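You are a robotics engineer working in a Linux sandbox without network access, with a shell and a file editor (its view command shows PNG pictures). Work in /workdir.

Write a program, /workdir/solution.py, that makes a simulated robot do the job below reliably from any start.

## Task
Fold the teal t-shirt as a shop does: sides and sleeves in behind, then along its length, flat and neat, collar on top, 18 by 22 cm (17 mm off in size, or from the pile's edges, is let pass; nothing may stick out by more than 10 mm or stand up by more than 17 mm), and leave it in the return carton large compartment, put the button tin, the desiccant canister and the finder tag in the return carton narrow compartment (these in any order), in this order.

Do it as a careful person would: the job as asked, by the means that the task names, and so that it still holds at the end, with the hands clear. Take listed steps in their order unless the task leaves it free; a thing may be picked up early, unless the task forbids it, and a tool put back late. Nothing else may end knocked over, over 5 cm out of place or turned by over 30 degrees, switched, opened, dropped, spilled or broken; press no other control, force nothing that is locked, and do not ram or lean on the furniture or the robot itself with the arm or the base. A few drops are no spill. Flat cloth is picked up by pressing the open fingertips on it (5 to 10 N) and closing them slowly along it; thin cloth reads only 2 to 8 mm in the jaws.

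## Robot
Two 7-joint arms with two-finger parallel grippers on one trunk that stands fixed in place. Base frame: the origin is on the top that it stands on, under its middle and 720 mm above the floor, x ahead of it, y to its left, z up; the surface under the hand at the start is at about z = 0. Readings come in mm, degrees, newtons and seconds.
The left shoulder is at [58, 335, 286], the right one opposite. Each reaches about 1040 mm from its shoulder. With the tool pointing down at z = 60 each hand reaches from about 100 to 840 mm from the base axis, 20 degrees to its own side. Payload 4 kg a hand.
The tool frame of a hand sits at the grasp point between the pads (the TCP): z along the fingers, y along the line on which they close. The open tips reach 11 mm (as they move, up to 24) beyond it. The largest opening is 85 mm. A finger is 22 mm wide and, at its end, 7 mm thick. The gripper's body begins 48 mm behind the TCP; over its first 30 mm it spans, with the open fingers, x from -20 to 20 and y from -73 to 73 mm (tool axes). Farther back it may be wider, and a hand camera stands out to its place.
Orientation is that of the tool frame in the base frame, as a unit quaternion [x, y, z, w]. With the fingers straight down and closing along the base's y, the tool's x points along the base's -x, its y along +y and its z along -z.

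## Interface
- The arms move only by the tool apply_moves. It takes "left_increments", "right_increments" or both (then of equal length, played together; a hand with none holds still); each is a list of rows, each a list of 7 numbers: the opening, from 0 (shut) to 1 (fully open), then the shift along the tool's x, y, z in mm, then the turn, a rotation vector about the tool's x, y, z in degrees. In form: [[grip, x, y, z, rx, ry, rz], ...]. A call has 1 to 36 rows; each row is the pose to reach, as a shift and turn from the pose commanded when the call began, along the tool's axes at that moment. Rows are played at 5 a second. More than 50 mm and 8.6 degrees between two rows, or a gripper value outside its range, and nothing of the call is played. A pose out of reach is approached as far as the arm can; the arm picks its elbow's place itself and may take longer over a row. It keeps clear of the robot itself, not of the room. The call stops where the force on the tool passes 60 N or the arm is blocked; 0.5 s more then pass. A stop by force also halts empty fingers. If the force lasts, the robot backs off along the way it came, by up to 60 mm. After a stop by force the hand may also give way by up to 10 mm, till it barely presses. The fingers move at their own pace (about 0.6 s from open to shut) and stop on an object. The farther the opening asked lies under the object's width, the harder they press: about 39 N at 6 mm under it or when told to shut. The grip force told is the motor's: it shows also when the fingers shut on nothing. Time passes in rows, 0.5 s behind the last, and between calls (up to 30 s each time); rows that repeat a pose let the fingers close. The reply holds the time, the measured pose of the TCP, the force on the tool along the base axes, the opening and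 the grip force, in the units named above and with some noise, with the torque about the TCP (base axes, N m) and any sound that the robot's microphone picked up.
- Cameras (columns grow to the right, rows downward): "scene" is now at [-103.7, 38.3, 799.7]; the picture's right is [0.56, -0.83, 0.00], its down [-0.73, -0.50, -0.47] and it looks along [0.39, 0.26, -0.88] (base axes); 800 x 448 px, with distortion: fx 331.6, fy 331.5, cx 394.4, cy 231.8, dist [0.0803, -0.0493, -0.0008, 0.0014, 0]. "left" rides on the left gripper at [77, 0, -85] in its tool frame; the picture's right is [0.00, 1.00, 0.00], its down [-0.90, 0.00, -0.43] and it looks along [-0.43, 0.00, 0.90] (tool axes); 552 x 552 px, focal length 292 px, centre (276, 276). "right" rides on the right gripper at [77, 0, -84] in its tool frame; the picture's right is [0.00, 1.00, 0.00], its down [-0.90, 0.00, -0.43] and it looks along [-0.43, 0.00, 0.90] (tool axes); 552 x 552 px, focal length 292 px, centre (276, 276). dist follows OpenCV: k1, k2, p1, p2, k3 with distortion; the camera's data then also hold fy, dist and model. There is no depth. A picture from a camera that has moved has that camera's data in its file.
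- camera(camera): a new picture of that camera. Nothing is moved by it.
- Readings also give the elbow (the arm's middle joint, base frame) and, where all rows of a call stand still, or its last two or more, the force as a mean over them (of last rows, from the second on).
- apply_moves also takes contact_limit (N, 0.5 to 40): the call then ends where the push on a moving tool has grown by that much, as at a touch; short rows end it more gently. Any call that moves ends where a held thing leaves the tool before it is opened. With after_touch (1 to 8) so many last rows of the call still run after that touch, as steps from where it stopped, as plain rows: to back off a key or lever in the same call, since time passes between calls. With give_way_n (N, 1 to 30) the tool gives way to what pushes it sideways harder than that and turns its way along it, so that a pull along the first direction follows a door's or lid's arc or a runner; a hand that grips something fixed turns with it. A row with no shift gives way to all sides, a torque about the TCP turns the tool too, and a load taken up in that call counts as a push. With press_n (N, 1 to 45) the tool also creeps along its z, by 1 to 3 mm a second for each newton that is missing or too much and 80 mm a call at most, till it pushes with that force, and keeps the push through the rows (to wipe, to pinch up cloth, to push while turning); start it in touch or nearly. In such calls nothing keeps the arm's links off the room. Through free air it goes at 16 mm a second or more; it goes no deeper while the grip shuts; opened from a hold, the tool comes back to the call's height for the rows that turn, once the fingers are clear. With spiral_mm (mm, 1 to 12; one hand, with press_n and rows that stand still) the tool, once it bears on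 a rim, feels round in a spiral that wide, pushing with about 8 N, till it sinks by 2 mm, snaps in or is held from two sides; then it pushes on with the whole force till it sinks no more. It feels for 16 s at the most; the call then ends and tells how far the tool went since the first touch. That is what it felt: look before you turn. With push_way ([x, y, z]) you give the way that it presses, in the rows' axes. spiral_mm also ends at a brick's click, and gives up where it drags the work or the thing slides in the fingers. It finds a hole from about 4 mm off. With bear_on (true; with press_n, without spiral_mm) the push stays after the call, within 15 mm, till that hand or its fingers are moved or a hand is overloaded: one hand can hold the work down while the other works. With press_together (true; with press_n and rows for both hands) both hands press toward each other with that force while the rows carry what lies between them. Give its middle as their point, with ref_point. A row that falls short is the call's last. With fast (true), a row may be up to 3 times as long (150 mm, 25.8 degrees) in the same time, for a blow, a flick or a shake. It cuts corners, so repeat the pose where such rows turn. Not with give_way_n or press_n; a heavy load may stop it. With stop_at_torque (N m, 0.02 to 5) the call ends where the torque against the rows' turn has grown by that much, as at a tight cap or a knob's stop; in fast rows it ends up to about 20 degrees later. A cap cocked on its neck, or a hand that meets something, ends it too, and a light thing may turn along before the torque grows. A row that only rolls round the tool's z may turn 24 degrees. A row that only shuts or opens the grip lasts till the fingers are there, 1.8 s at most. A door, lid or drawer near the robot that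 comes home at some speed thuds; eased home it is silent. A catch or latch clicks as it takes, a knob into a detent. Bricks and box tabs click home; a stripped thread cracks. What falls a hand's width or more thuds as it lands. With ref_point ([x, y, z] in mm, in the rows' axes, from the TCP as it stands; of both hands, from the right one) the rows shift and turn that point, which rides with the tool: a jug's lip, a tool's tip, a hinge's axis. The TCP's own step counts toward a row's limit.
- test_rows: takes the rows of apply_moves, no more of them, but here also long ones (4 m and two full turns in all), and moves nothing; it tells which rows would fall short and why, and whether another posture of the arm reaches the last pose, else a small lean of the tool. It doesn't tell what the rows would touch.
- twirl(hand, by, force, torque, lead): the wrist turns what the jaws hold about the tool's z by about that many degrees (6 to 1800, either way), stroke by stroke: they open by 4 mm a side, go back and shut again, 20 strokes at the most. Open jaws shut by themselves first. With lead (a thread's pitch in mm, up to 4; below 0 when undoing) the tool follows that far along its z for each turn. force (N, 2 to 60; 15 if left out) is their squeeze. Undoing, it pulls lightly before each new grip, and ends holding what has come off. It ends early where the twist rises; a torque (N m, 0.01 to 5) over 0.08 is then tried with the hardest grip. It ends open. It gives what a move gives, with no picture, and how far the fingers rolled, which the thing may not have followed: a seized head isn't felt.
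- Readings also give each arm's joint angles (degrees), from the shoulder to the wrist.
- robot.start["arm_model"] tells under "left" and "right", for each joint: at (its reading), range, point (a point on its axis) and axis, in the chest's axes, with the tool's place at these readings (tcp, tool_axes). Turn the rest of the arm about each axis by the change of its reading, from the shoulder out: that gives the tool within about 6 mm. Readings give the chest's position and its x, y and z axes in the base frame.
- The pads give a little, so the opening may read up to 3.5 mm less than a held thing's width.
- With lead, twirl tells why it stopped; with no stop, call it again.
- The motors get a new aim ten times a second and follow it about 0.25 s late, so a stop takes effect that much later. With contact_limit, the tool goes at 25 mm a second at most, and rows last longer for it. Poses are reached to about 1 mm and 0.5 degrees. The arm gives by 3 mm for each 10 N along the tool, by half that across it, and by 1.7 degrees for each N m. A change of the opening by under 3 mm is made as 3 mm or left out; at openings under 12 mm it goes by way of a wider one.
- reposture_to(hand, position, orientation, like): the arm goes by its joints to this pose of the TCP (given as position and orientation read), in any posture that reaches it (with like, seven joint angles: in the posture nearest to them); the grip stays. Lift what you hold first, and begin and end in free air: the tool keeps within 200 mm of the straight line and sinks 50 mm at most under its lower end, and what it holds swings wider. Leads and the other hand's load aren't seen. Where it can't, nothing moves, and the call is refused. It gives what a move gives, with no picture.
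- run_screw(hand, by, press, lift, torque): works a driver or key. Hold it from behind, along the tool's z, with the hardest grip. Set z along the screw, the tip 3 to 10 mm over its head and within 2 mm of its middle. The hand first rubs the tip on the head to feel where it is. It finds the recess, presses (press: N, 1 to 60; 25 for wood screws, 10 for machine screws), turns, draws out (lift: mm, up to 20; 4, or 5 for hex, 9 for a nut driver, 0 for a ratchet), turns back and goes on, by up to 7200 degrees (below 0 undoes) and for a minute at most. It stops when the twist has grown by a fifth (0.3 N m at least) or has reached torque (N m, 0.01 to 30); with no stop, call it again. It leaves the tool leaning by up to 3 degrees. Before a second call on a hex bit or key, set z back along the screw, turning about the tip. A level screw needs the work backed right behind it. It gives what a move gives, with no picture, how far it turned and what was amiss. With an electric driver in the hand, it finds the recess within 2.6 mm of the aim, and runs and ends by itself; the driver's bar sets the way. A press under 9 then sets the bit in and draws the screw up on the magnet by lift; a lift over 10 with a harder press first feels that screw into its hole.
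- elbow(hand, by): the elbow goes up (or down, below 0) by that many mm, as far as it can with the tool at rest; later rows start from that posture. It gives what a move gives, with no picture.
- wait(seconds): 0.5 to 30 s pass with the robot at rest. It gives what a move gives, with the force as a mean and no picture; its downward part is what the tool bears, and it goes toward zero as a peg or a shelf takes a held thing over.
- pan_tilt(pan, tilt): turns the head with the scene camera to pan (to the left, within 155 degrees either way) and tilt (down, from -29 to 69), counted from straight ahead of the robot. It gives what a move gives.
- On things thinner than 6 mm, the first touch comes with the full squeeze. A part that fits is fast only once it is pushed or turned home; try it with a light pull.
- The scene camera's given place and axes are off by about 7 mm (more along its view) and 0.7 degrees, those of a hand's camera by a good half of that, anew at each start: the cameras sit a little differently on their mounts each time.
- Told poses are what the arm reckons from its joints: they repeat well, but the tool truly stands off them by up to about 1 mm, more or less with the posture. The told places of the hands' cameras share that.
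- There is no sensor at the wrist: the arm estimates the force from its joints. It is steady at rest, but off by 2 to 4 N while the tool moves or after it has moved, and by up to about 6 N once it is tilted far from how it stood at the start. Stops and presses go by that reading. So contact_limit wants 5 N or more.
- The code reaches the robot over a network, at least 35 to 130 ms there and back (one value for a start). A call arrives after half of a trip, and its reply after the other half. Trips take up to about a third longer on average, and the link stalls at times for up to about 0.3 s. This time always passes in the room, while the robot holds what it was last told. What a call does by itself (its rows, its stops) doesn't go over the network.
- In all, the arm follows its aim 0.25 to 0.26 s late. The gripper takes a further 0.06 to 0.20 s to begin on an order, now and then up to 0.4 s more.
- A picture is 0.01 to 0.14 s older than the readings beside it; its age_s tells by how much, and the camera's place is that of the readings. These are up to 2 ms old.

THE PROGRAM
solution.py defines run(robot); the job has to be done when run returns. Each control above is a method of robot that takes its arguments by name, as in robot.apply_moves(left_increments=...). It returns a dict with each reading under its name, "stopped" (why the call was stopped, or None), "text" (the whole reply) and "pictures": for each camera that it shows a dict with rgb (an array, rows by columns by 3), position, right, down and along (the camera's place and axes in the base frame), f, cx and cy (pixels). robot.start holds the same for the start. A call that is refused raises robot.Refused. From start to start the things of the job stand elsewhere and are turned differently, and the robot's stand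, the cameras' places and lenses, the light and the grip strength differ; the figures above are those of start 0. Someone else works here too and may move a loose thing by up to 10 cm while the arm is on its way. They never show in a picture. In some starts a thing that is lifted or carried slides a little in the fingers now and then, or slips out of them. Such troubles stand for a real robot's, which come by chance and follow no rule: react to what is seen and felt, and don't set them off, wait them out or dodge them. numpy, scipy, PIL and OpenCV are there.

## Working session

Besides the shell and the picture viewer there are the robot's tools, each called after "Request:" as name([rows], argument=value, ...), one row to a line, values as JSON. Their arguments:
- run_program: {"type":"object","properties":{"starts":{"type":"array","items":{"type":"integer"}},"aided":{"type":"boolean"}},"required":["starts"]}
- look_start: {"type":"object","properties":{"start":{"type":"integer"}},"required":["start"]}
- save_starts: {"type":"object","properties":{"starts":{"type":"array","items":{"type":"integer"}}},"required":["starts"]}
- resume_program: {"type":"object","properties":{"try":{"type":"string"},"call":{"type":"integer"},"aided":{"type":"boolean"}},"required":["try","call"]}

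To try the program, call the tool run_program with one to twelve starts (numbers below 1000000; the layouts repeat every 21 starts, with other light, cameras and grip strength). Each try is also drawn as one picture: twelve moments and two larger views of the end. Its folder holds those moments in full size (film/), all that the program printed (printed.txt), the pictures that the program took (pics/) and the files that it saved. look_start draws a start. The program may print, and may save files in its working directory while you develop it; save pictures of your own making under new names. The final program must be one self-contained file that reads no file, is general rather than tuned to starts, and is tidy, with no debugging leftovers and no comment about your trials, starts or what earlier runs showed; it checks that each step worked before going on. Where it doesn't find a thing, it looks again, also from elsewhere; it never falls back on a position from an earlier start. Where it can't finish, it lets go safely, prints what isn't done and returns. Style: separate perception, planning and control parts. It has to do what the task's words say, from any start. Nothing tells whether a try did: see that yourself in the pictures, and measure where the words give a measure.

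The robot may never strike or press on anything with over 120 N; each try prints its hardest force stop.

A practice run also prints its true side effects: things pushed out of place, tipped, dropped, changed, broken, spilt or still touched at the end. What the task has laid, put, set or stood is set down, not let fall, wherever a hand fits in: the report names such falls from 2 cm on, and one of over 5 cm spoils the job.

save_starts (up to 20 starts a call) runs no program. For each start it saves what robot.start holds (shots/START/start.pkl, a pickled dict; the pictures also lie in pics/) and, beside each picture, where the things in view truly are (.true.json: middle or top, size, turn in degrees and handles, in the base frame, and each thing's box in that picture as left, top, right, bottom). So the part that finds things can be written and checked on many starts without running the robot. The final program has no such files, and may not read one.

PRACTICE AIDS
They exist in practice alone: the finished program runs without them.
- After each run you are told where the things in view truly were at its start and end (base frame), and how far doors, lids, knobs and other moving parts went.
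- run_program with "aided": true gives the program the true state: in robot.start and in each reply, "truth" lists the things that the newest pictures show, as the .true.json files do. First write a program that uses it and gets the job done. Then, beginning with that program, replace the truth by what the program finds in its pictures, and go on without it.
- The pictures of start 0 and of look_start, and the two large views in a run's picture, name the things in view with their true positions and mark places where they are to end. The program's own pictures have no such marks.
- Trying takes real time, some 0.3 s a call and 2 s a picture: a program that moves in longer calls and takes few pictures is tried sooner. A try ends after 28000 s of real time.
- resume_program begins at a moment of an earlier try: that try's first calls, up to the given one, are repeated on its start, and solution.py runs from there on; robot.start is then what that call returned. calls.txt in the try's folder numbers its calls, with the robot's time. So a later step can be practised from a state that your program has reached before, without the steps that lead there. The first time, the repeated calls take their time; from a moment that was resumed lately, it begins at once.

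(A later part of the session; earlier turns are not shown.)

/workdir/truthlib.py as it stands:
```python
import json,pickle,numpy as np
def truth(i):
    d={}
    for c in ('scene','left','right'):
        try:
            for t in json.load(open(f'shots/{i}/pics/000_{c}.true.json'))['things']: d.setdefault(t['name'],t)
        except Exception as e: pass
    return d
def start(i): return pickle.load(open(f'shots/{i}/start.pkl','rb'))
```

```bash
cd /workdir; cat > geo.py <<'E'
import numpy as np, cv2
def project(p, P):
    P=np.asarray(P,float); d=P-np.asarray(p['position'])
    x=d@np.asarray(p['right']); y=d@np.asarray(p['down']); z=d@np.asarray(p['along'])
    z=np.where(z<1,np.nan,z)
    x=x/z;y=y/z
    if p.get('dist') is not None:
        k1,k2,p1,p2,k3=p['dist']; r2=x*x+y*y
        r2=np.where(r2>2.5,np.nan,r2)
        k=1+k1*r2+k2*r2**2+k3*r2**3
        x,y=x*k+2*p1*x*y+p2*(r2+2*x*x), y*k+p1*(r2+2*y*y)+2*p2*x*y
    return np.stack([p['f']*x+p['cx'],p.get('fy',p['f'])*y+p['cy']],-1)
S=np.sqrt(.5)
def topview(p,ur=(-700,900),vr=(-600,500),res=2,z=0,grid=True):
    # u along the table (right), v across (up)
    u=np.arange(ur[0],ur[1],res); v=np.arange(vr[1],vr[0],-res)
    U,V=np.meshgrid(u,v)
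    P=np.stack([(U-V)*S,(U+V)*S,np.full_like(U,z,dtype=float)],-1)
    q=np.nan_to_num(project(p,P),nan=-10).astype(np.float32)
    im=cv2.remap(p['rgb'],q[...,0],q[...,1],cv2.INTER_LINEAR)
    if grid:
        for a in range(int(np.ceil(ur[0]/100))*100,ur[1],100):
            c=int((a-ur[0])/res); im[::4,c]=(255,255,0); cv2.putText(im,str(a),(c+2,12),0,.35,(255,255,0))
        for a in range(int(np.floor(vr[0]/100))*100+100,vr[1]+1,100):
            r=int((vr[1]-a)/res); im[r,::4]=(255,255,0); cv2.putText(im,str(a),(2,r-2),0,.35,(255,255,0))
    return im
E
python3 -c "
from truthlib import *; from geo import *
from PIL import Image
ims=[topview(start(i)['pictures']['scene'],(-400,1000),(-500,500)) for i in (0,7,6,14)]
Image.fromarray(np.vstack([np.hstack(ims[:2]),np.hstack(ims[2:])])).save('view/top.png')
"
```

```text
(no output)
```

View /workdir/view/top.png

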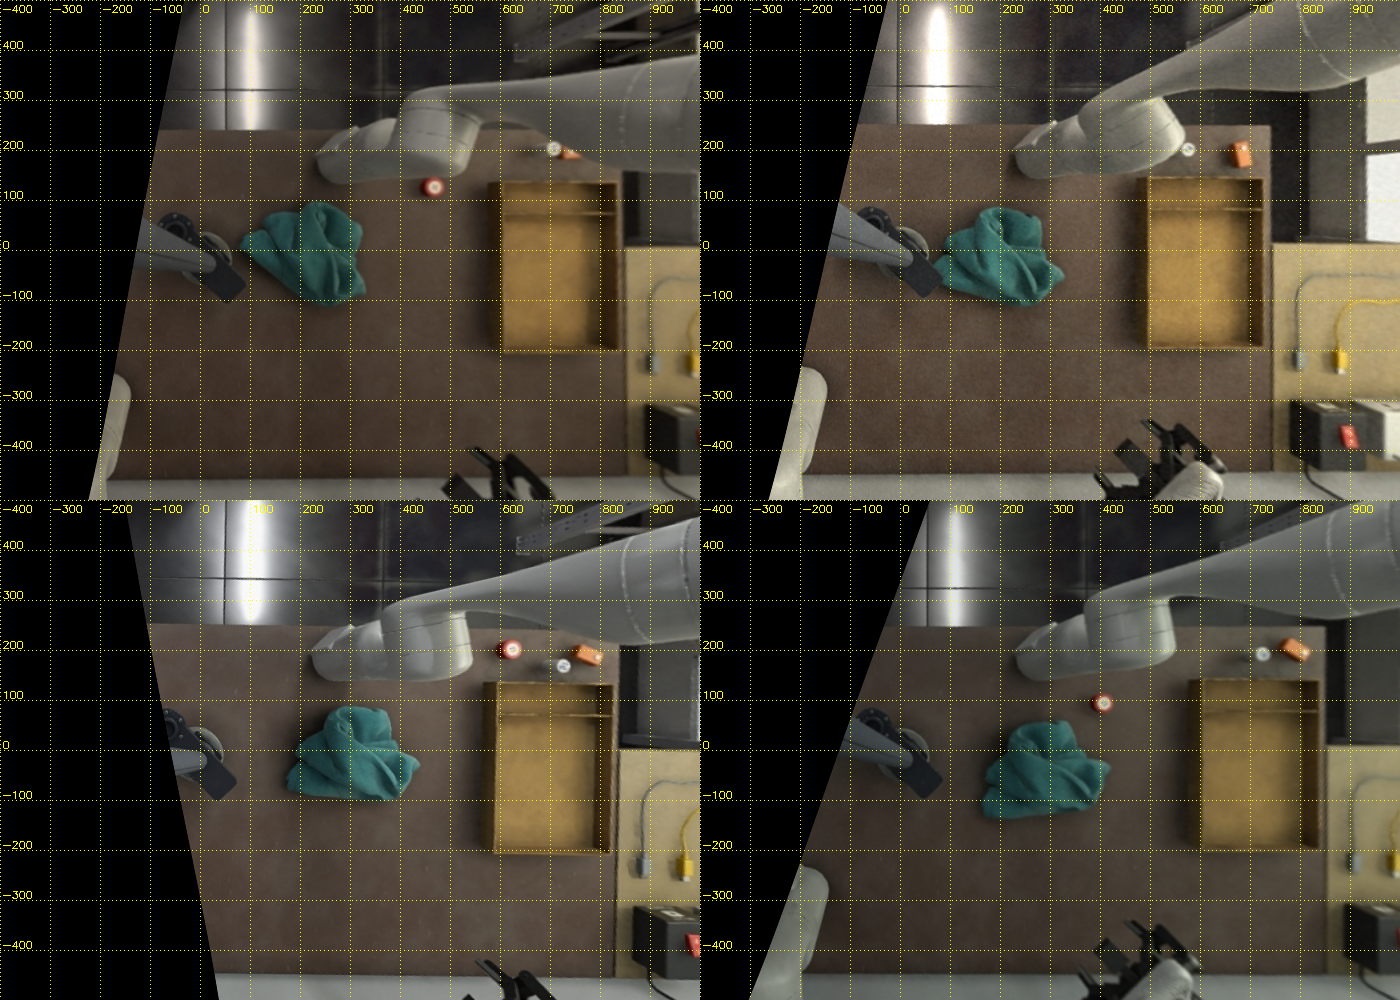

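```bash
cd /workdir; cat > dev.py <<'E'
import numpy as np, time, pickle, cv2
from scipy.spatial.transform import Rotation as Rot
S=np.sqrt(.5)
def uv(u,v,z=0): return np.array([(u-v)*S,(u+v)*S,z])
def touv(p): return np.array([(p[0]+p[1])*S,(p[1]-p[0])*S,p[2]])
DOWN=Rot.from_quat([0,1,0,0])
def down(yaw=0,lean=0,lean_dir=0):
    """tool down, turned by yaw about vertical; fingers leaning toward base heading lean_dir by lean."""
    R=Rot.from_euler('z',yaw,degrees=True)*DOWN
    a=np.radians(lean_dir); ax=np.array([np.sin(a),-np.cos(a),0])
    return Rot.from_rotvec(ax*np.radians(lean))*R
class Bot:
    def __init__(s,robot):
        s.r=robot; s.last=robot.start; s.t0=time.time()
        s.grip={h:(1.0 if s.last[h+'_width']>80 else (0.0 if s.last[h+'_width']<12 else s.last[h+'_width']/85)) for h in('left','right')}
        s.pics=[]
    def pose(s,h): return np.array(s.last[h+'_position'],float),Rot.from_quat(s.last[h+'_orientation'])
    def note(s,r,tag=''):
        s.last=r
        f=lambda h:f"{h[0]} {np.round(r[h+'_position'],1)} w{r[h+'_width']} F{r[h+'_ft_force']}"
        print(f"[{time.time()-s.t0:6.1f} t={r['time']}] {tag} {f('left')} | {f('right')} {r['stopped'] or ''}",flush=True)
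        return r
    def path(s,tag='',step=40,astep=7.5,hold=0,**kw):
        """left=[(pos,R,grip),...], right=[...] equal numbers of waypoints."""
        hands=[h for h in('left','right') if h in kw]; W={h:kw.pop(h) for h in hands}
        cur={h:s.pose(h)+(s.grip[h],) for h in hands}; seq={h:[] for h in hands}
        for k in range(len(W[hands[0]])):
            n=1; nx={}
            for h in hands:
                p,R,g=W[h][k]; p0,R0,g0=cur[h]
                p=p0 if p is None else np.array(p,float); R=R0 if R is None else R; g=g0 if g is None else g
                nx[h]=(p,R,g)
                n=max(n,int(np.ceil(np.linalg.norm(p-p0)/step)),int(np.ceil(np.degrees((R0.inv()*R).magnitude())/astep)))
            for h in hands:
                p,R,g=nx[h]; p0,R0,g0=cur[h]; rv=(R0.inv()*R).as_rotvec()
                for i in range(1,n+1): seq[h].append((p0+(p-p0)*i/n,R0*Rot.from_rotvec(rv*i/n),g0+(g-g0)*i/n))
                cur[h]=nx[h]
        for h in hands: seq[h]+= [seq[h][-1]]*hold
        return s.play(seq,tag,**kw)
    def play(s,seq,tag='',**kw):
        hands=list(seq); N=len(seq[hands[0]]); base={h:s.pose(h) for h in hands}
        for a in range(0,N,36):
            args={}
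            for h in hands:
                p0,R0=base[h]
                args[h+'_increments']=[[float(g),*map(float,R0.inv().apply(p-p0)),*map(float,(R0.inv()*R).as_rotvec(degrees=True))] for p,R,g in seq[h][a:a+36]]
                base[h]=seq[h][a:a+36][-1][:2]; s.grip[h]=seq[h][a:a+36][-1][2]
            r=s.note(s.r.apply_moves(**args,**kw),tag)
            if r['stopped']: break
        return r
    def go(s,h,p=None,R=None,g=None,**kw): return s.path(**{h:[(p,R,g)]},**kw)
    def cam(s,c):
        r=s.r.camera(camera=c); p=r['pictures'][c]
        if 'truth' in r:
            for t in r['truth']:
                if 'shirt' in t['name']: print('   truth',{k:v for k,v in t.items() if k not in('name','box')})
        return p
E
cat > solution.py <<'E'
import sys; sys.path.insert(0,'/workdir')
from dev import *
import os
def run(robot):
    print(os.getcwd(), [a for a in dir(robot) if not a.startswith('_')])
    b=Bot(robot)
    print(robot.start['truth'])
    for pan,tilt in ((-45,69),(-130,69),(130,69),(0,20),(0,69)):
        r=robot.pan_tilt(pan=pan,tilt=tilt); b.note(r,'pt'); print(list(r.keys()),list(r['pictures']))
        b.cam('scene')
    r=b.go('right',[260,100,260],down(0)); print(r['text'],list(r['pictures']))
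    b.cam('right')
    b.go('right',[200,150,200],down(0,25,180)); b.cam('right')
    b.go('right',[330,150,160],down(0,50,180)); b.cam('right')
E
```

```text
(no output)
```

Request:
run_program(starts=[1], aided=true)

```text
start 1: the program ran to its end; ended at 17 s after 16 calls; force stops 0; side effects: none; picture: runs/003_start1/film.png
truly, at the start (base frame, mm): return carton large compartment top [518.0, 451.0, 4.0], turned -135.0 degrees; teal t-shirt middle [219.0, 156.0, 26.0], its own corners (two of the hem, then the upper outer ends) [[216.0, 138.0, 1.0], [267.0, 181.0, 1.0], [300.0, 207.0, 5.0], [156.0, 80.0, 1.0]], the middle of its top edge [333.0, 174.0, 1.0], 24% lying open; button tin middle [225.0, 462.0, 10.0], turned -16.0 degrees; return carton narrow compartment top [402.0, 566.0, 4.0], turned -135.0 degrees; desiccant canister middle [258.0, 539.0, 17.0], turned 75.0 degrees; finder tag middle [378.0, 688.0, 11.0], turned -171.0 degrees
truly, at the end (base frame, mm): return carton large compartment top [518.0, 451.0, 4.0], turned -135.0 degrees; teal t-shirt middle [219.0, 156.0, 26.0], its own corners (two of the hem, then the upper outer ends) [[216.0, 138.0, 1.0], [267.0, 181.0, 1.0], [300.0, 207.0, 5.0], [156.0, 80.0, 1.0]], the middle of its top edge [333.0, 174.0, 1.0], 24% lying open; button tin middle [225.0, 462.0, 10.0], turned -16.0 degrees; return carton narrow compartment top [402.0, 566.0, 4.0], turned -135.0 degrees; desiccant canister middle [258.0, 539.0, 17.0], turned 75.0 degrees; finder tag middle [378.0, 688.0, 11.0], turned -171.0 degrees; return carton middle [496.0, 472.0, 18.0], turned -135.0 degrees
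n', 'right_ft_force', 'right_moment', 'right_width', 'right_grip_force', 'right_joint angles', 'right_elbow', 'chest position', 'chest axes', 'head pan, tilt', 'truth', 'pictures'] []
   truth {'centre': [219.0, 156.0, 26.0], 'corners': [[238.0, 272.0, 5.0], [132.0, 207.0, 31.0], [144.0, 42.0, 7.0], [333.0, 139.0, 8.0]], 'top_z': 73.0, 'own_corners': [[216.0, 138.0, 1.0], [267.0, 181.0, 1.0], [300.0, 207.0, 5.0], [156.0, 80.0, 1.0]], 'lies_open': 0.24, 'neck': [333.0, 174.0, 1.0]}
[  17.7 t=14.4]  l [168.8 662.3 312.1] w85.2 F[-0.1, 0.0, 0.2] | r [259.6  99.8 259.9] w85.2 F[1.9, 0.5, 0.1] 
time: 14.4
left_position: [168.8, 662.3, 312.1]
left_orientation: [-0.001, 1.0, -0.001, 0.0]
left_ft_force: [-0.1, 0.0, 0.2]
left_moment: [0.01, -0.01, -0.01]
left_width: 85.2
left_grip_force: 0.0
left_joint angles: [-49.9, 6.2, 25.0, 99.5, -2.7, 75.0, -104.6]
left_elbow: [85.9, 370.8, 703.9]
right_position: [259.6, 99.8, 259.9]
right_orientation: [-0.001, 1.0, 0.0, 0.0]
right_ft_force: [1.9, 0.5, 0.1]
right_moment: [-0.05, 0.34, 0.12]
right_width: 85.2
right_grip_force: 0.1
right_joint angles: [64.4, 24.7, -0.8, 83.6, 0.4, 71.7, 114.8]
right_elbow: [141.1, -173.9, 667.8]
right joints allow a turn about the tool's z of: [330.0, -110.0]
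chest position: [-0.1, -0.0, 285.6]
chest axes: [[1.0, 0.0, 0.0], [0.0, 1.0, 0.0], [0.0, 0.0, 1.0]]
head pan, tilt: [0.0, 68.7] []
   truth {'centre': [219.0, 156.0, 26.0], 'corners': [[238.0, 272.0, 5.0], [132.0, 207.0, 31.0], [144.0, 42.0, 7.0], [333.0, 139.0, 8.0]], 'top_z': 73.0, 'own_corners': [[216.0, 138.0, 1.0], [267.0, 181.0, 1.0], [300.0, 207.0, 5.0], [156.0, 80.0, 1.0]], 'lies_open': 0.24, 'neck': [333.0, 174.0, 1.0]}
[  19.7 t=15.8]  l [168.8 662.3 312.2] w85.2 F[0.1, -0.1, 0.0] | r [200.  150.9 200.4] w85.2 F[1.0, 2.8, 1.2] 
   truth {'centre': [219.0, 156.0, 26.0], 'corners': [[238.0, 272.0, 5.0], [132.0, 207.0, 31.0], [144.0, 42.0, 7.0], [333.0, 139.0, 8.0]], 'top_z': 73.0, 'own_corners': [[216.0, 138.0, 1.0], [267.0, 181.0, 1.0], [300.0, 207.0, 5.0], [156.0, 80.0, 1.0]], 'lies_open': 0.24, 'neck': [333.0, 174.0, 1.0]}
[  22.3 t=17.3]  l [168.9 662.3 312.2] w85.2 F[0.1, 0.0, 0.1] | r [330.8 149.  159.9] w85.2 F[-1.5, 3.0, 0.5] 
   truth {'centre': [219.0, 156.0, 26.0], 'corners': [[238.0, 272.0, 5.0], [132.0, 207.0, 31.0], [144.0, 42.0, 7.0], [333.0, 139.0, 8.0]], 'top_z': 73.0, 'own_corners': [[216.0, 138.0, 1.0], [267.0, 181.0, 1.0], [300.0, 207.0, 5.0], [156.0, 80.0, 1.0]], 'lies_open': 0.24, 'neck': [333.0, 174.0, 1.0]}
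```

```bash
cd /workdir; ls -R runs/003_start1 | head -70; head -3 runs/003_start1/printed.txt | cut -c1-400; cat runs/003_start1/calls.txt | cut -c1-200; cat > mont.py <<'E'
import sys
from PIL import Image
# mont.py out cols scale files...
out,cols,sc=sys.argv[1],int(sys.argv[2]),float(sys.argv[3])
ims=[Image.open(f).convert('RGB') for f in sys.argv[4:]]
ims=[i.resize((int(i.width*sc),int(i.height*sc)),Image.LANCZOS) for i in ims]
w=max(i.width for i in ims);h=max(i.height for i in ims)
M=Image.new('RGB',(w*cols,h*((len(ims)+cols-1)//cols)))
for k,i in enumerate(ims): M.paste(i,((k%cols)*w,(k//cols)*h))
M.save(out)
E
python3 mont.py view/a.png 2 1 $(ls runs/003_start1/pics/*scene.png | tail -5); python3 mont.py view/b.png 3 1 $(ls runs/003_start1/pics/*right.png | tail -3)
```

```text
runs/003_start1:
calls.txt
film
film.png
pics
printed.txt
solution.py

runs/003_start1/film:
00_0s.png
01_2s.png
02_2s.png
03_4s.png
04_4s.png
05_8s.png
06_8s.png
07_11s.png
08_11s.png
09_13s.png
10_13s.png
11_17s.png

runs/003_start1/pics:
000_left.json
000_left.png
000_right.json
000_right.png
000_scene.json
000_scene.png
002_scene.json
002_scene.png
004_scene.json
004_scene.png
006_scene.json
006_scene.png
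008_scene.json
008_scene.png
010_scene.json
010_scene.png
012_right.json
012_right.png
014_right.json
014_right.png
016_right.json
016_right.png
/workdir/runs/003_start1 ['Refused', 'start']
[{'name': 'return carton large compartment', 'top': [518.0, 451.0, 4.0], 'size': [220.0, 263.0], 'yaw': -135.0}, {'name': 'teal t-shirt', 'centre': [219.0, 156.0, 26.0], 'corners': [[238.0, 272.0, 5.0], [132.0, 207.0, 31.0], [144.0, 42.0, 7.0], [333.0, 139.0, 8.0]], 'top_z': 73.0, 'own_corners': [[216.0, 138.0, 1.0], [267.0, 181.0, 1.0], [300.0, 207.0, 5.0], [156.0, 80.0, 1.0]], 'lies_open': 0.24,
[   2.1 t=2.1] pt l [168.9 662.3 312.2] w85.2 F[0.0, 0.0, 0.0] | r [370.6  60.7 338.6] w85.2 F[0.1, -0.2, -0.1] 
1 2.1 s pan_tilt
2 2.2 s camera
3 4.3 s pan_tilt
4 4.3 s camera
5 8.4 s pan_tilt
6 8.5 s camera
7 11.1 s pan_tilt
8 11.1 s camera
9 12.8 s pan_tilt
10 12.9 s camera
11 14.4 s apply_moves
12 14.4 s camera
13 15.8 s apply_moves
14 15.9 s camera
15 17.3 s apply_moves
16 17.4 s camera
```

View /workdir/runs/003_start1/film.png

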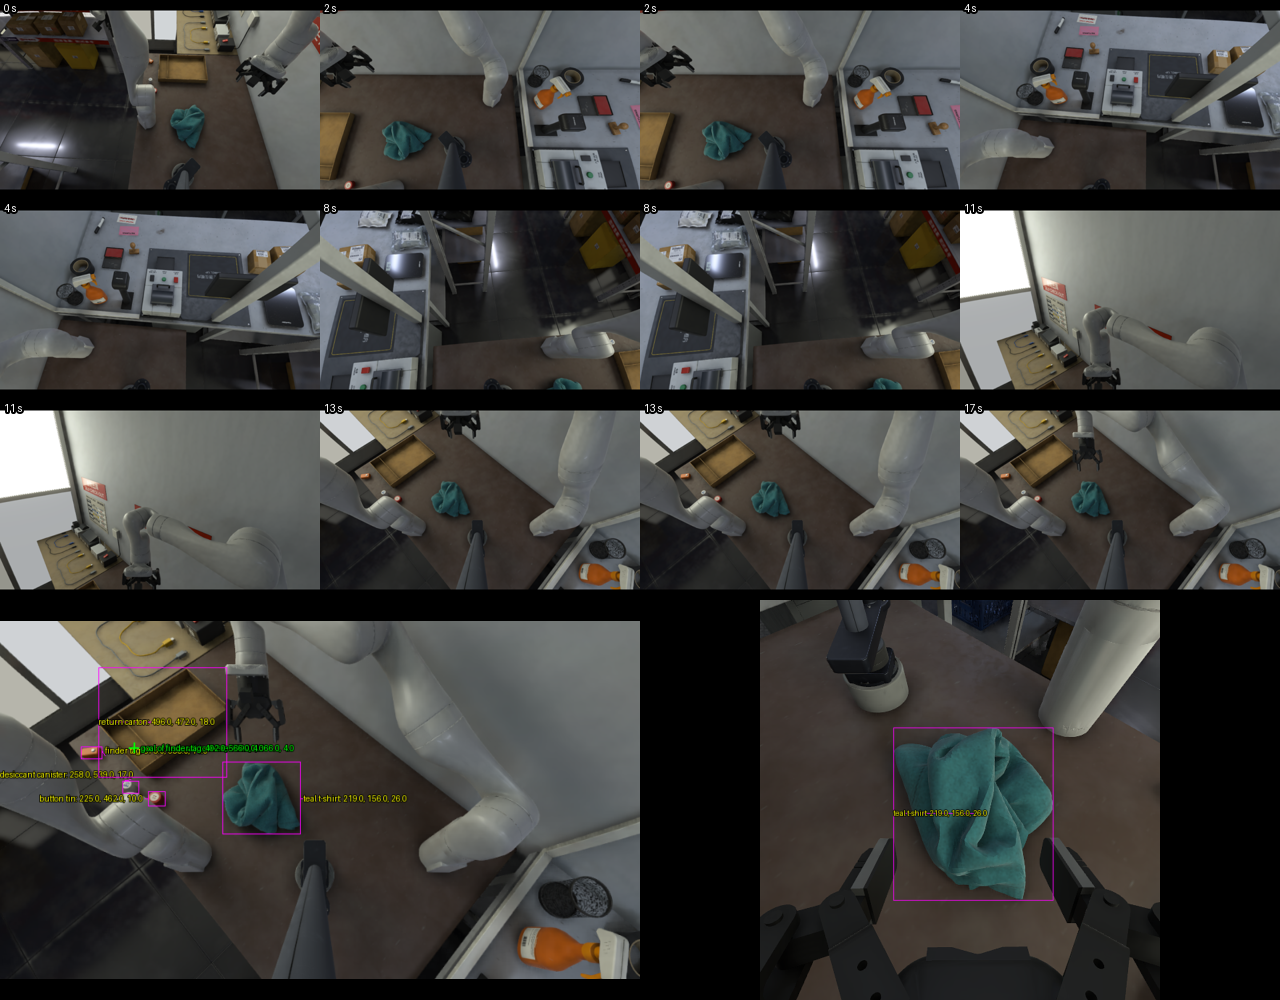

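View /workdir/view/a.png

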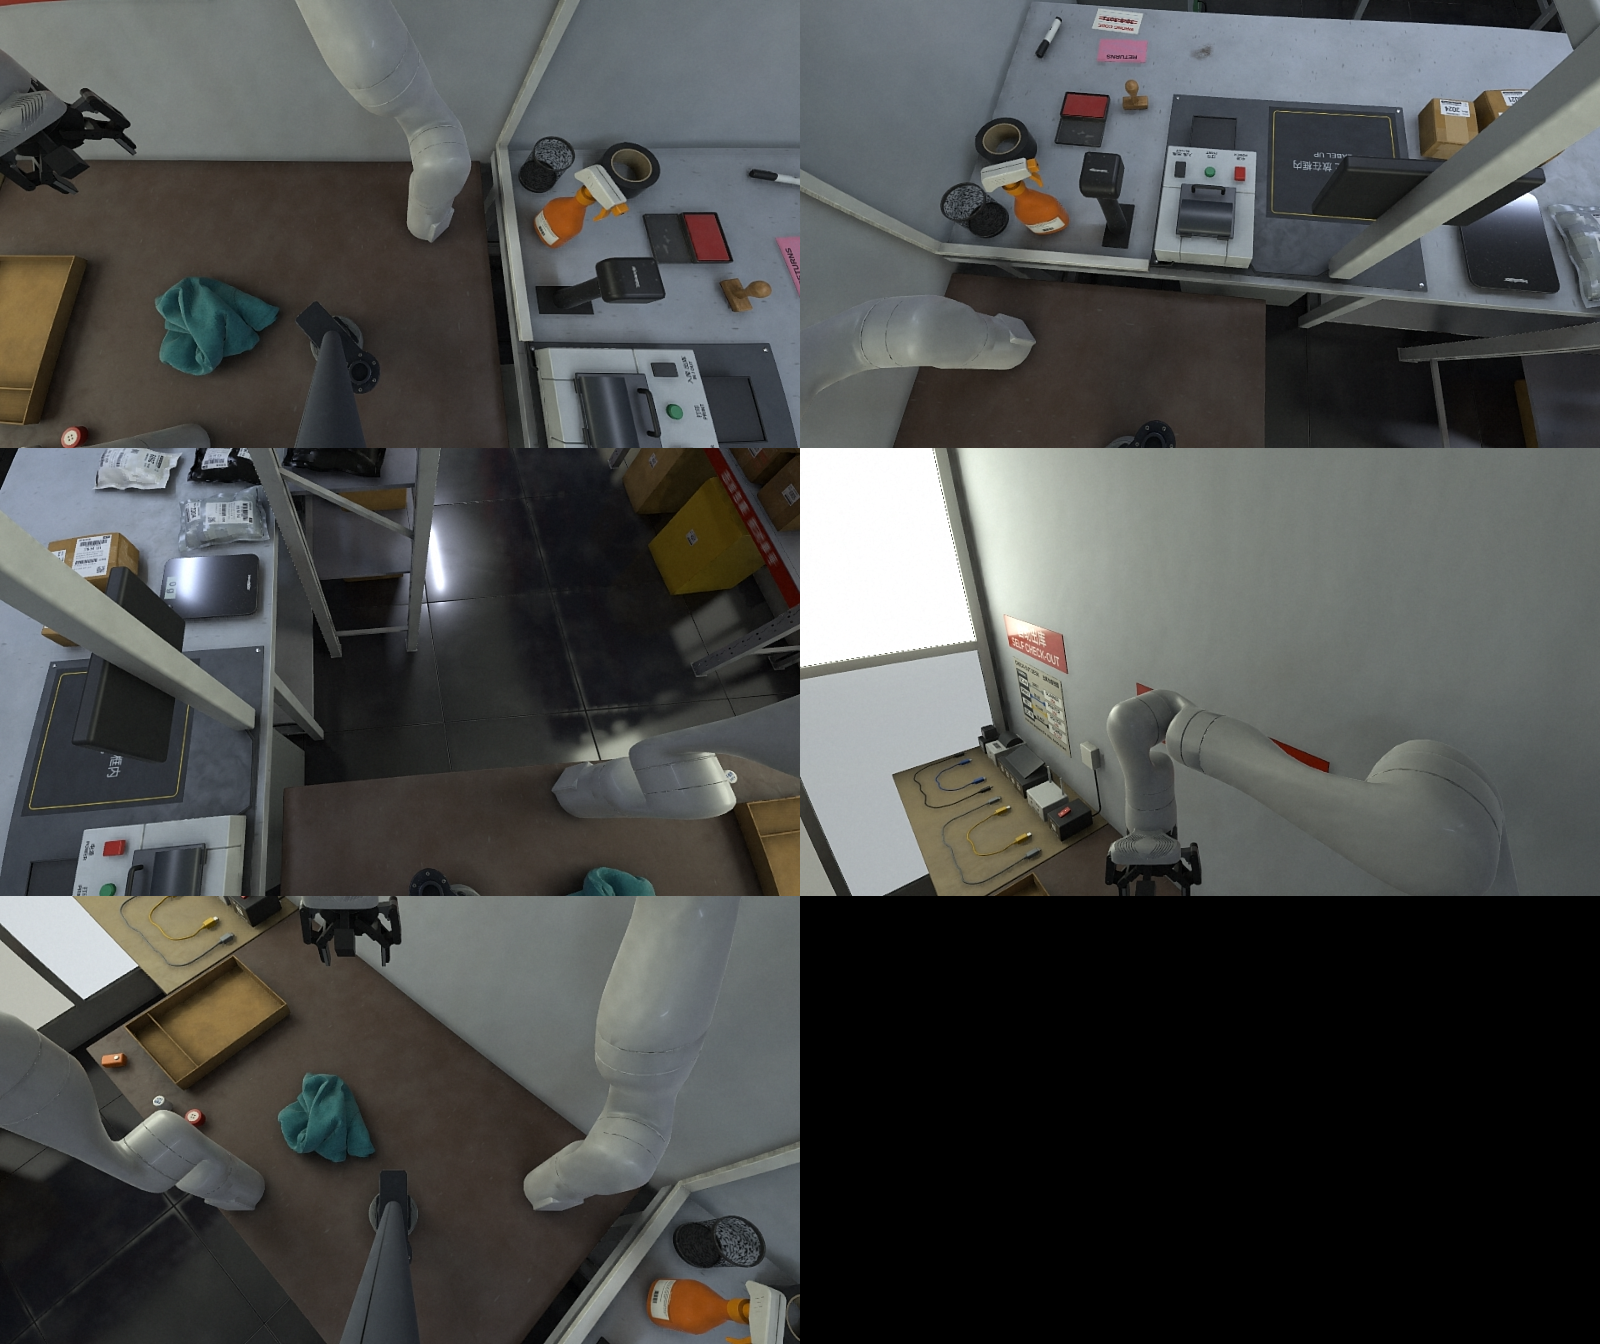

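View /workdir/view/b.png

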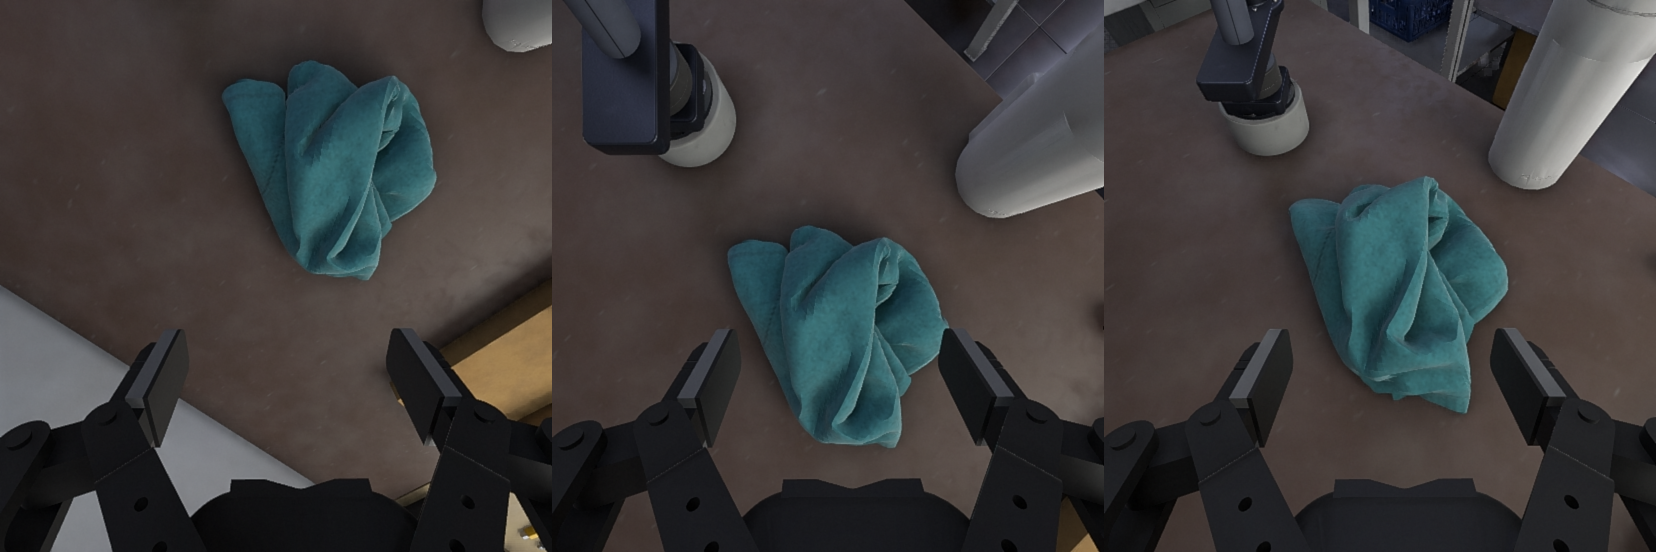

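```bash
cd /workdir; cat > solution.py <<'E'
import sys; sys.path.insert(0,'/workdir')
from dev import *
def run(robot):
    b=Bot(robot)
    b.note(robot.pan_tilt(pan=20,tilt=62))
    # pinch the corner at the neck
    R=down(-30)
    b.go('right',[322,168,60],R,0.5); b.cam('right')
    r=b.go('right',[322,168,5],contact_limit=6,step=8,tag='touch'); print(r['text'])
    p,_=b.pose('right')
    r=b.path(right=[(p,None,g) for g in (0.5,0.5,0.4,0.3,0.2,0.1,0,0,0)],press_n=7,tag='pinch'); print(r['text'])
    b.cam('right')
    b.go('right',[300,160,150],step=25); b.cam('scene')
    b.go('right',[280,140,520],step=30); b.cam('scene'); b.cam('right')
    b.note(robot.wait(seconds=2)); b.cam('scene')
E
```

```text
(no output)
```

Request:
run_program(starts=[1], aided=true)

```text
start 1: the program ran to its end; ended at 17 s after 13 calls; force stops 0; side effects: shirt is still touched; picture: runs/004_start1/film.png
truly, at the start (base frame, mm): return carton large compartment top [518.0, 451.0, 4.0], turned -135.0 degrees; teal t-shirt middle [219.0, 156.0, 26.0], its own corners (two of the hem, then the upper outer ends) [[216.0, 138.0, 1.0], [267.0, 181.0, 1.0], [300.0, 207.0, 5.0], [156.0, 80.0, 1.0]], the middle of its top edge [333.0, 174.0, 1.0], 24% lying open; button tin middle [225.0, 462.0, 10.0], turned -16.0 degrees; return carton narrow compartment top [402.0, 566.0, 4.0], turned -135.0 degrees; desiccant canister middle [258.0, 539.0, 17.0], turned 75.0 degrees; finder tag middle [378.0, 688.0, 11.0], turned -171.0 degrees
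truly, at the end (base frame, mm): return carton large compartment top [518.0, 451.0, 4.0], turned -135.0 degrees; teal t-shirt middle [263.0, 149.0, 286.0], its own corners (two of the hem, then the upper outer ends) [[259.0, 97.0, 85.0], [278.0, 165.0, 96.0], [267.0, 206.0, 272.0], [339.0, 122.0, 233.0]], the middle of its top edge [302.0, 132.0, 442.0], 11% lying open; button tin middle [225.0, 462.0, 10.0], turned -16.0 degrees; return carton narrow compartment top [402.0, 566.0, 4.0], turned -135.0 degrees; desiccant canister middle [258.0, 539.0, 17.0], turned 75.0 degrees; finder tag middle [378.0, 688.0, 11.0], turned -171.0 degrees
, 6.2, 25.0, 99.5, -2.7, 75.0, -104.6]
left_elbow: [85.9, 370.8, 703.9]
right_position: [322.5, 169.1, 29.0]
right_orientation: [0.257, 0.966, 0.001, 0.003]
right_ft_force: [0.6, 0.3, 5.4]
right_mean force: [0.14, 0.49, 6.63]
right_moment: [-0.13, 0.12, 0.16]
right_width: 4.0
right_grip_force: 24.9
right_joint angles: [66.5, 51.4, 7.7, 80.7, -7.7, 48.2, 93.7]
right_elbow: [196.0, -30.0, 548.1]
right joints allow a turn about the tool's z of: [310.0, -130.0]
chest position: [-0.1, -0.0, 285.6]
chest axes: [[1.0, 0.0, 0.0001], [0.0, 1.0, 0.0], [-0.0001, 0.0, 1.0]]
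head pan, tilt: [20.0, 62.0]
   truth {'centre': [228.0, 159.0, 22.0], 'corners': [[231.0, 277.0, 6.0], [139.0, 205.0, 29.0], [158.0, 34.0, 4.0], [345.0, 155.0, 5.0]], 'top_z': 67.0, 'own_corners': [[222.0, 140.0, 1.0], [268.0, 189.0, 1.0], [299.0, 220.0, 6.0], [163.0, 76.0, 1.0]], 'lies_open': 0.24, 'neck': [342.0, 161.0, 4.0]}
[  52.6 t=11.2]  l [168.9 662.3 312.1] w85.2 F[0.0, -0.1, 0.0] | r [299.7 158.8 146.1] w3.6 F[-0.2, 1.9, -0.8] 
   truth {'centre': [227.0, 158.0, 43.0], 'corners': [[227.0, 282.0, 7.0], [128.0, 118.0, 20.0], [186.0, 27.0, 4.0], [335.0, 184.0, 118.0]], 'top_z': 148.0, 'own_corners': [[227.0, 142.0, 1.0], [272.0, 197.0, 1.0], [299.0, 229.0, 7.0], [180.0, 70.0, 1.0]], 'lies_open': 0.23, 'neck': [319.0, 149.0, 120.0]}
[  72.7 t=14.3]  l [168.8 662.4 312.2] w85.2 F[0.0, 0.0, 0.1] | r [282.4 140.8 468.7] w3.6 F[-0.2, 1.0, -0.9] 
   truth {'centre': [263.0, 147.0, 286.0], 'corners': [[341.0, 135.0, 260.0], [211.0, 217.0, 279.0], [169.0, 168.0, 140.0], [289.0, 64.0, 192.0]], 'top_z': 466.0, 'own_corners': [[259.0, 91.0, 86.0], [279.0, 159.0, 96.0], [270.0, 204.0, 272.0], [339.0, 118.0, 233.0]], 'lies_open': 0.11, 'neck': [302.0, 132.0, 442.0]}
   truth {'centre': [263.0, 147.0, 286.0], 'corners': [[341.0, 135.0, 260.0], [218.0, 218.0, 277.0], [169.0, 165.0, 140.0], [289.0, 64.0, 192.0]], 'top_z': 466.0, 'own_corners': [[258.0, 91.0, 86.0], [279.0, 159.0, 96.0], [269.0, 204.0, 272.0], [339.0, 118.0, 233.0]], 'lies_open': 0.11, 'neck': [302.0, 132.0, 442.0]}
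[  85.2 t=17.0]  l [168.8 662.4 312.1] w85.2 F[0.1, -0.1, -0.1] | r [282.3 140.9 468.6] w3.6 F[-0.2, 1.0, -0.8] 
   truth {'centre': [263.0, 149.0, 286.0], 'corners': [[341.0, 138.0, 260.0], [208.0, 217.0, 280.0], [165.0, 172.0, 140.0], [294.0, 69.0, 200.0]], 'top_z': 466.0, 'own_corners': [[259.0, 97.0, 85.0], [278.0, 165.0, 96.0], [267.0, 206.0, 272.0], [339.0, 122.0, 233.0]], 'lies_open': 0.11, 'neck': [302.0, 132.0, 442.0]}
```

```bash
cd /workdir; grep '^\[' runs/004_start1/printed.txt; ls runs/004_start1/pics/*.png; cd runs/004_start1/pics; python3 /workdir/mont.py /workdir/view/a.png 3 1 003_right.png 006_right.png 011_right.png; python3 /workdir/mont.py /workdir/view/b.png 2 1 008_scene.png 013_scene.png
```

```text
[   0.8 t=1.4]  l [168.8 662.4 312.2] w85.2 F[0.2, 0.0, -0.1] | r [370.6  60.7 338.6] w85.2 F[0.0, -0.2, -0.1] 
[   4.6 t=3.8]  l [168.8 662.4 312.2] w85.2 F[0.0, 0.2, 0.0] | r [322.4 167.5  59.7] w42.4 F[0.0, 0.8, -1.1] 
[  17.2 t=6.2] touch l [168.9 662.3 312.2] w85.2 F[0.0, 0.1, 0.2] | r [321.8 168.6  27.1] w42.4 F[1.0, 0.1, 2.4] stopped in row 6 (right hand): the force on the tool changed by as much as was asked; the commanded pose now lies on the row's line, as far along as the tool got
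[  39.8 t=9.5] pinch l [168.8 662.3 312.2] w85.2 F[-0.1, 0.0, 0.0] | r [322.5 169.1  29. ] w4.0 F[0.6, 0.3, 5.4] 
[  52.6 t=11.2]  l [168.9 662.3 312.1] w85.2 F[0.0, -0.1, 0.0] | r [299.7 158.8 146.1] w3.6 F[-0.2, 1.9, -0.8] 
[  72.7 t=14.3]  l [168.8 662.4 312.2] w85.2 F[0.0, 0.0, 0.1] | r [282.4 140.8 468.7] w3.6 F[-0.2, 1.0, -0.9] 
[  85.2 t=17.0]  l [168.8 662.4 312.1] w85.2 F[0.1, -0.1, -0.1] | r [282.3 140.9 468.6] w3.6 F[-0.2, 1.0, -0.8] 
runs/004_start1/pics/000_left.png
runs/004_start1/pics/000_right.png
runs/004_start1/pics/000_scene.png
runs/004_start1/pics/003_right.png
runs/004_start1/pics/007_right.png
runs/004_start1/pics/009_scene.png
runs/004_start1/pics/011_scene.png
runs/004_start1/pics/012_right.png
runs/004_start1/pics/014_scene.pngTraceback (most recent call last):
  File "/workdir/mont.py", line 5, in <module>
    ims=[Image.open(f).convert('RGB') for f in sys.argv[4:]]
         ~~~~~~~~~~^^^
    fp = builtins.open(filename, "rb")
FileNotFoundError: [Errno 2] No such file or directory: '006_right.png'
Traceback (most recent call last):
  File "/workdir/mont.py", line 5, in <module>
    ims=[Image.open(f).convert('RGB') for f in sys.argv[4:]]
         ~~~~~~~~~~^^^
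FileNotFoundError: [Errno 2] No such file or directory: '008_scene.png'
```

View /workdir/view/a.png

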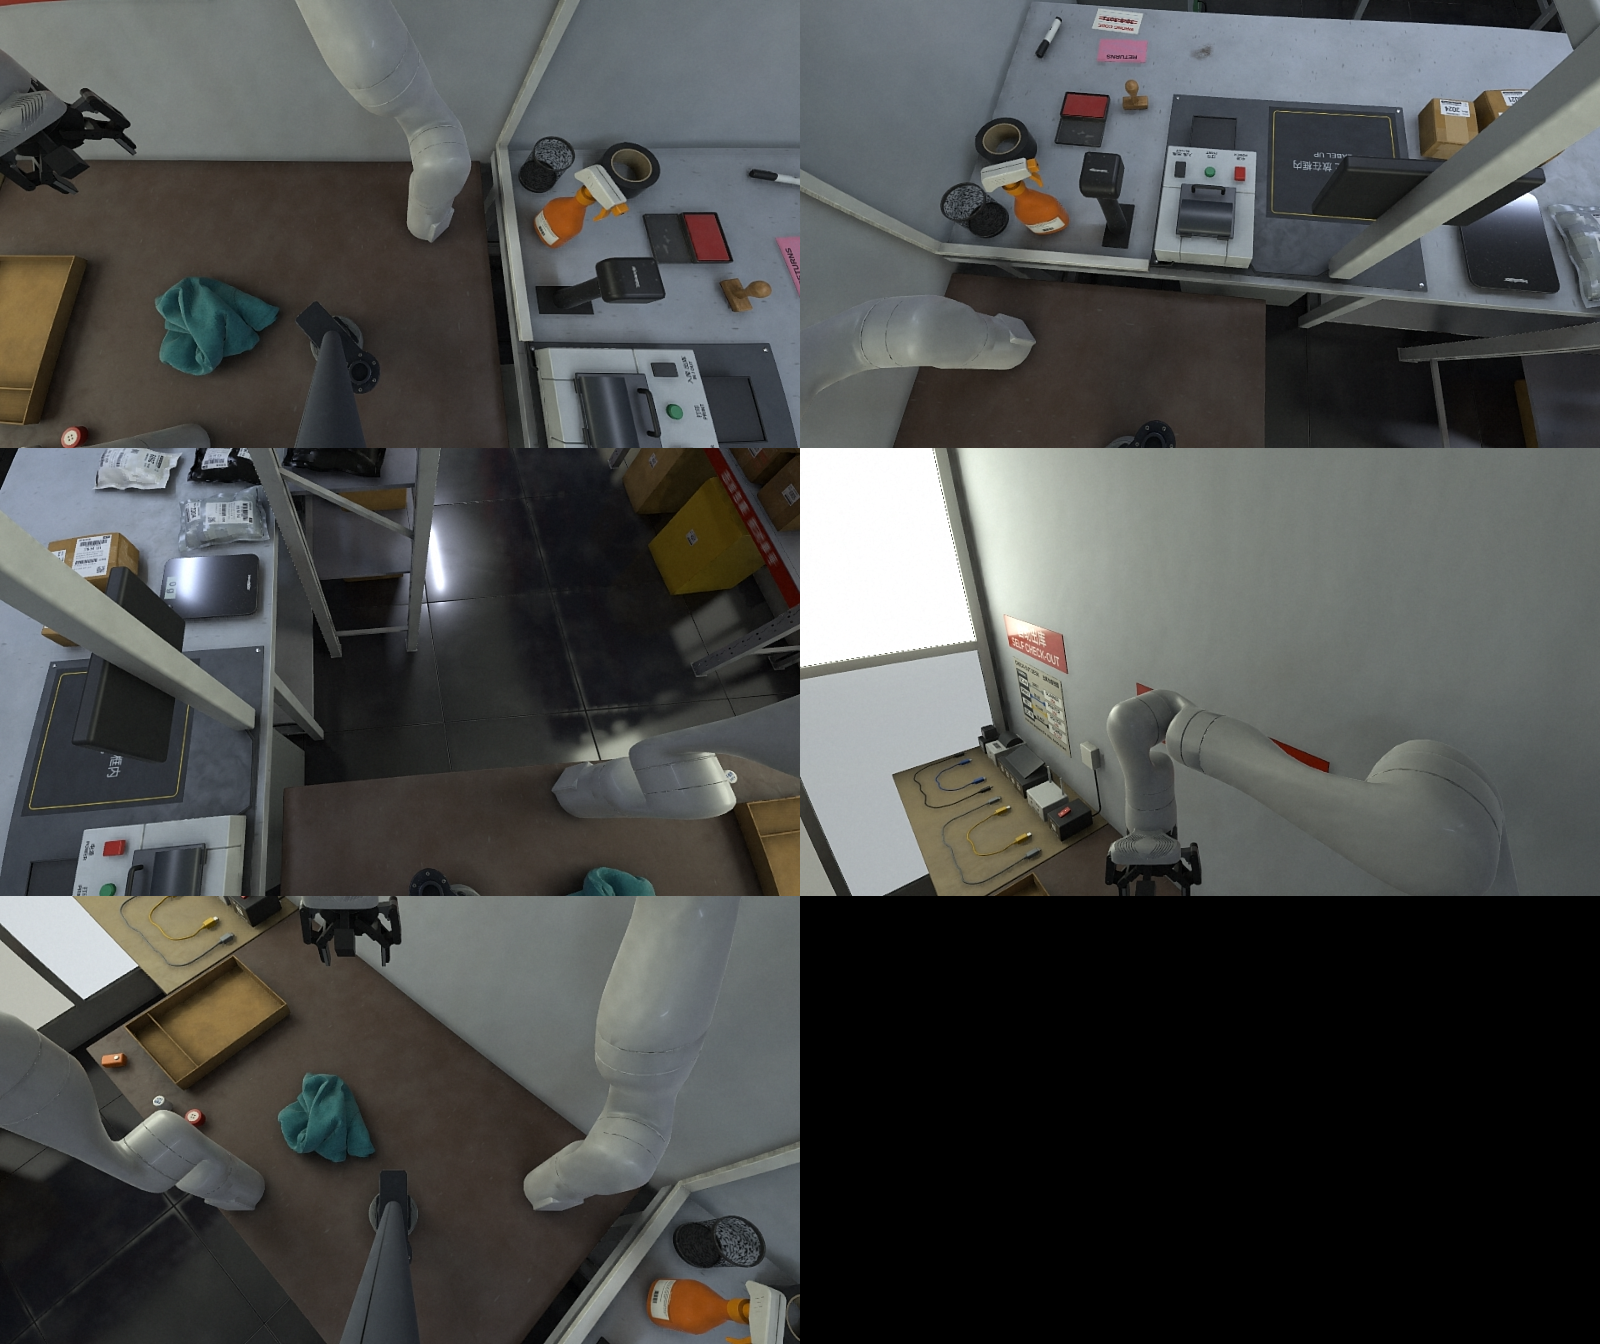

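View /workdir/view/b.png

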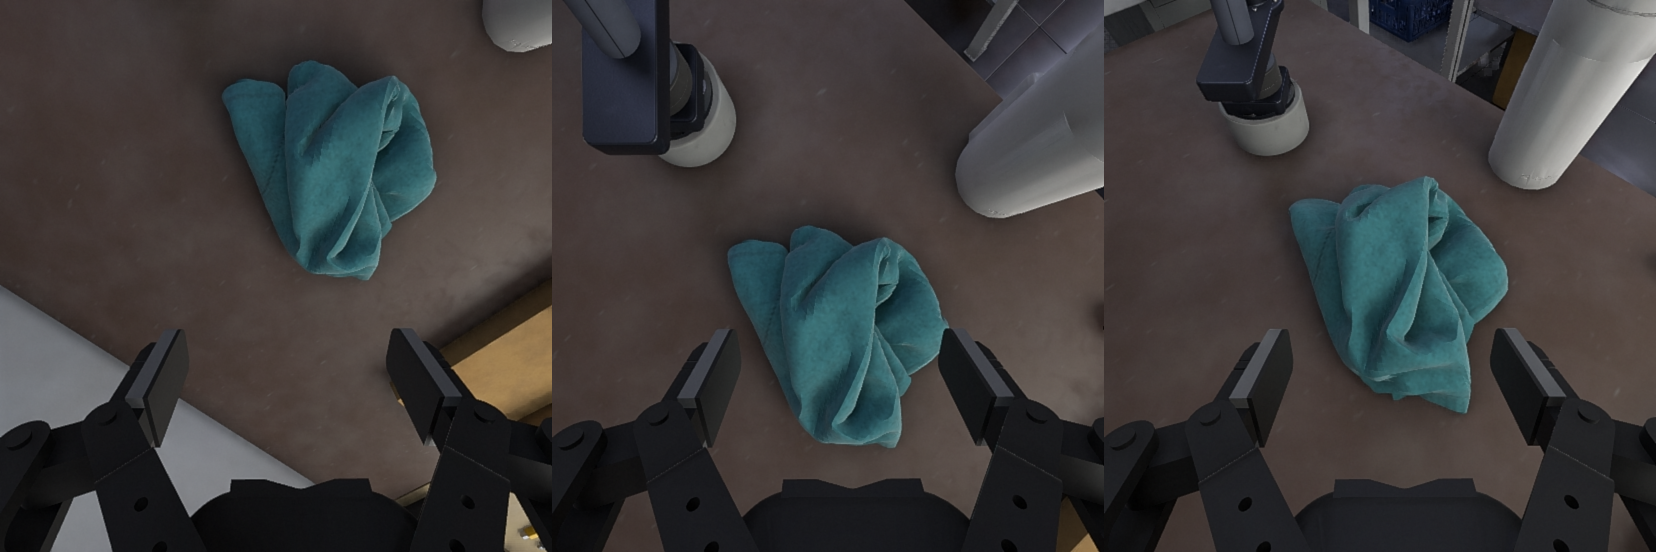

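```bash
cd /workdir; cat > show.py <<'E'
"""show.py run [n1 n2 ... | -k (last k)] [c=cols] [s=size] [full] : montage of pictures, cropped round the shirt"""
import sys,glob,os,cv2,numpy as np
run=sorted(glob.glob(f'/workdir/runs/{sys.argv[1]}*'))[-1] if sys.argv[1]!='last' else sorted(glob.glob('/workdir/runs/*'))[-1]
A=sys.argv[2:]; opt=dict(a.split('=') for a in A if '=' in a); full='full' in A
fs=[f for f in sorted(glob.glob(run+'/pics/*.png'),key=lambda f:int(os.path.basename(f).split('_')[0])) if not os.path.basename(f).startswith('000')]
nums=[int(a) for a in A if a.lstrip('-').isdigit()]
if 'cam' in opt: fs=[f for f in fs if opt['cam'] in os.path.basename(f)]
if nums and nums[0]<0: fs=fs[nums[0]:]
elif nums: fs=[f for f in fs if int(os.path.basename(f).split('_')[0]) in nums]
sz=int(opt.get('s',380)); cols=int(opt.get('c',min(4,len(fs))))
T=[]
for f in fs:
    im=cv2.imread(f); h,w=im.shape[:2]
    b,g,r=[im[...,k].astype(int) for k in range(3)]
    m=((g>1.35*r+6)&(b>1.25*r+6)&(g>0.8*b)).astype(np.uint8); m=cv2.morphologyEx(m,cv2.MORPH_OPEN,np.ones((5,5)))
    if m.sum()>200 and not full:
        ys,xs=np.nonzero(m); cx,cy=(xs.min()+xs.max())//2,(ys.min()+ys.max())//2; s=int(max(np.ptp(xs),np.ptp(ys))*0.5)+30
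        s=min(s,min(h,w)//2); cx=np.clip(cx,s,w-s); cy=np.clip(cy,s,h-s); im=im[cy-s:cy+s,cx-s:cx+s]
    k=sz/max(im.shape[:2]); im=cv2.resize(im,None,fx=k,fy=k,interpolation=cv2.INTER_CUBIC if k>1 else cv2.INTER_AREA)
    im=(255*(im/255.)**0.8).astype(np.uint8)
    t=np.zeros((sz,sz,3),np.uint8); t[:im.shape[0],:im.shape[1]]=im[:sz,:sz]
    cv2.putText(t,os.path.basename(f)[:-4],(3,14),0,.5,(0,255,255)); T.append(t)
while len(T)%cols: T.append(np.zeros_like(T[0]))
cv2.imwrite('/workdir/view/a.png',np.vstack([np.hstack(T[i:i+cols]) for i in range(0,len(T),cols)]))
print(run,len(fs))
E
python3 show.py last c=3
```

```text
/workdir/runs/004_start1 6
```

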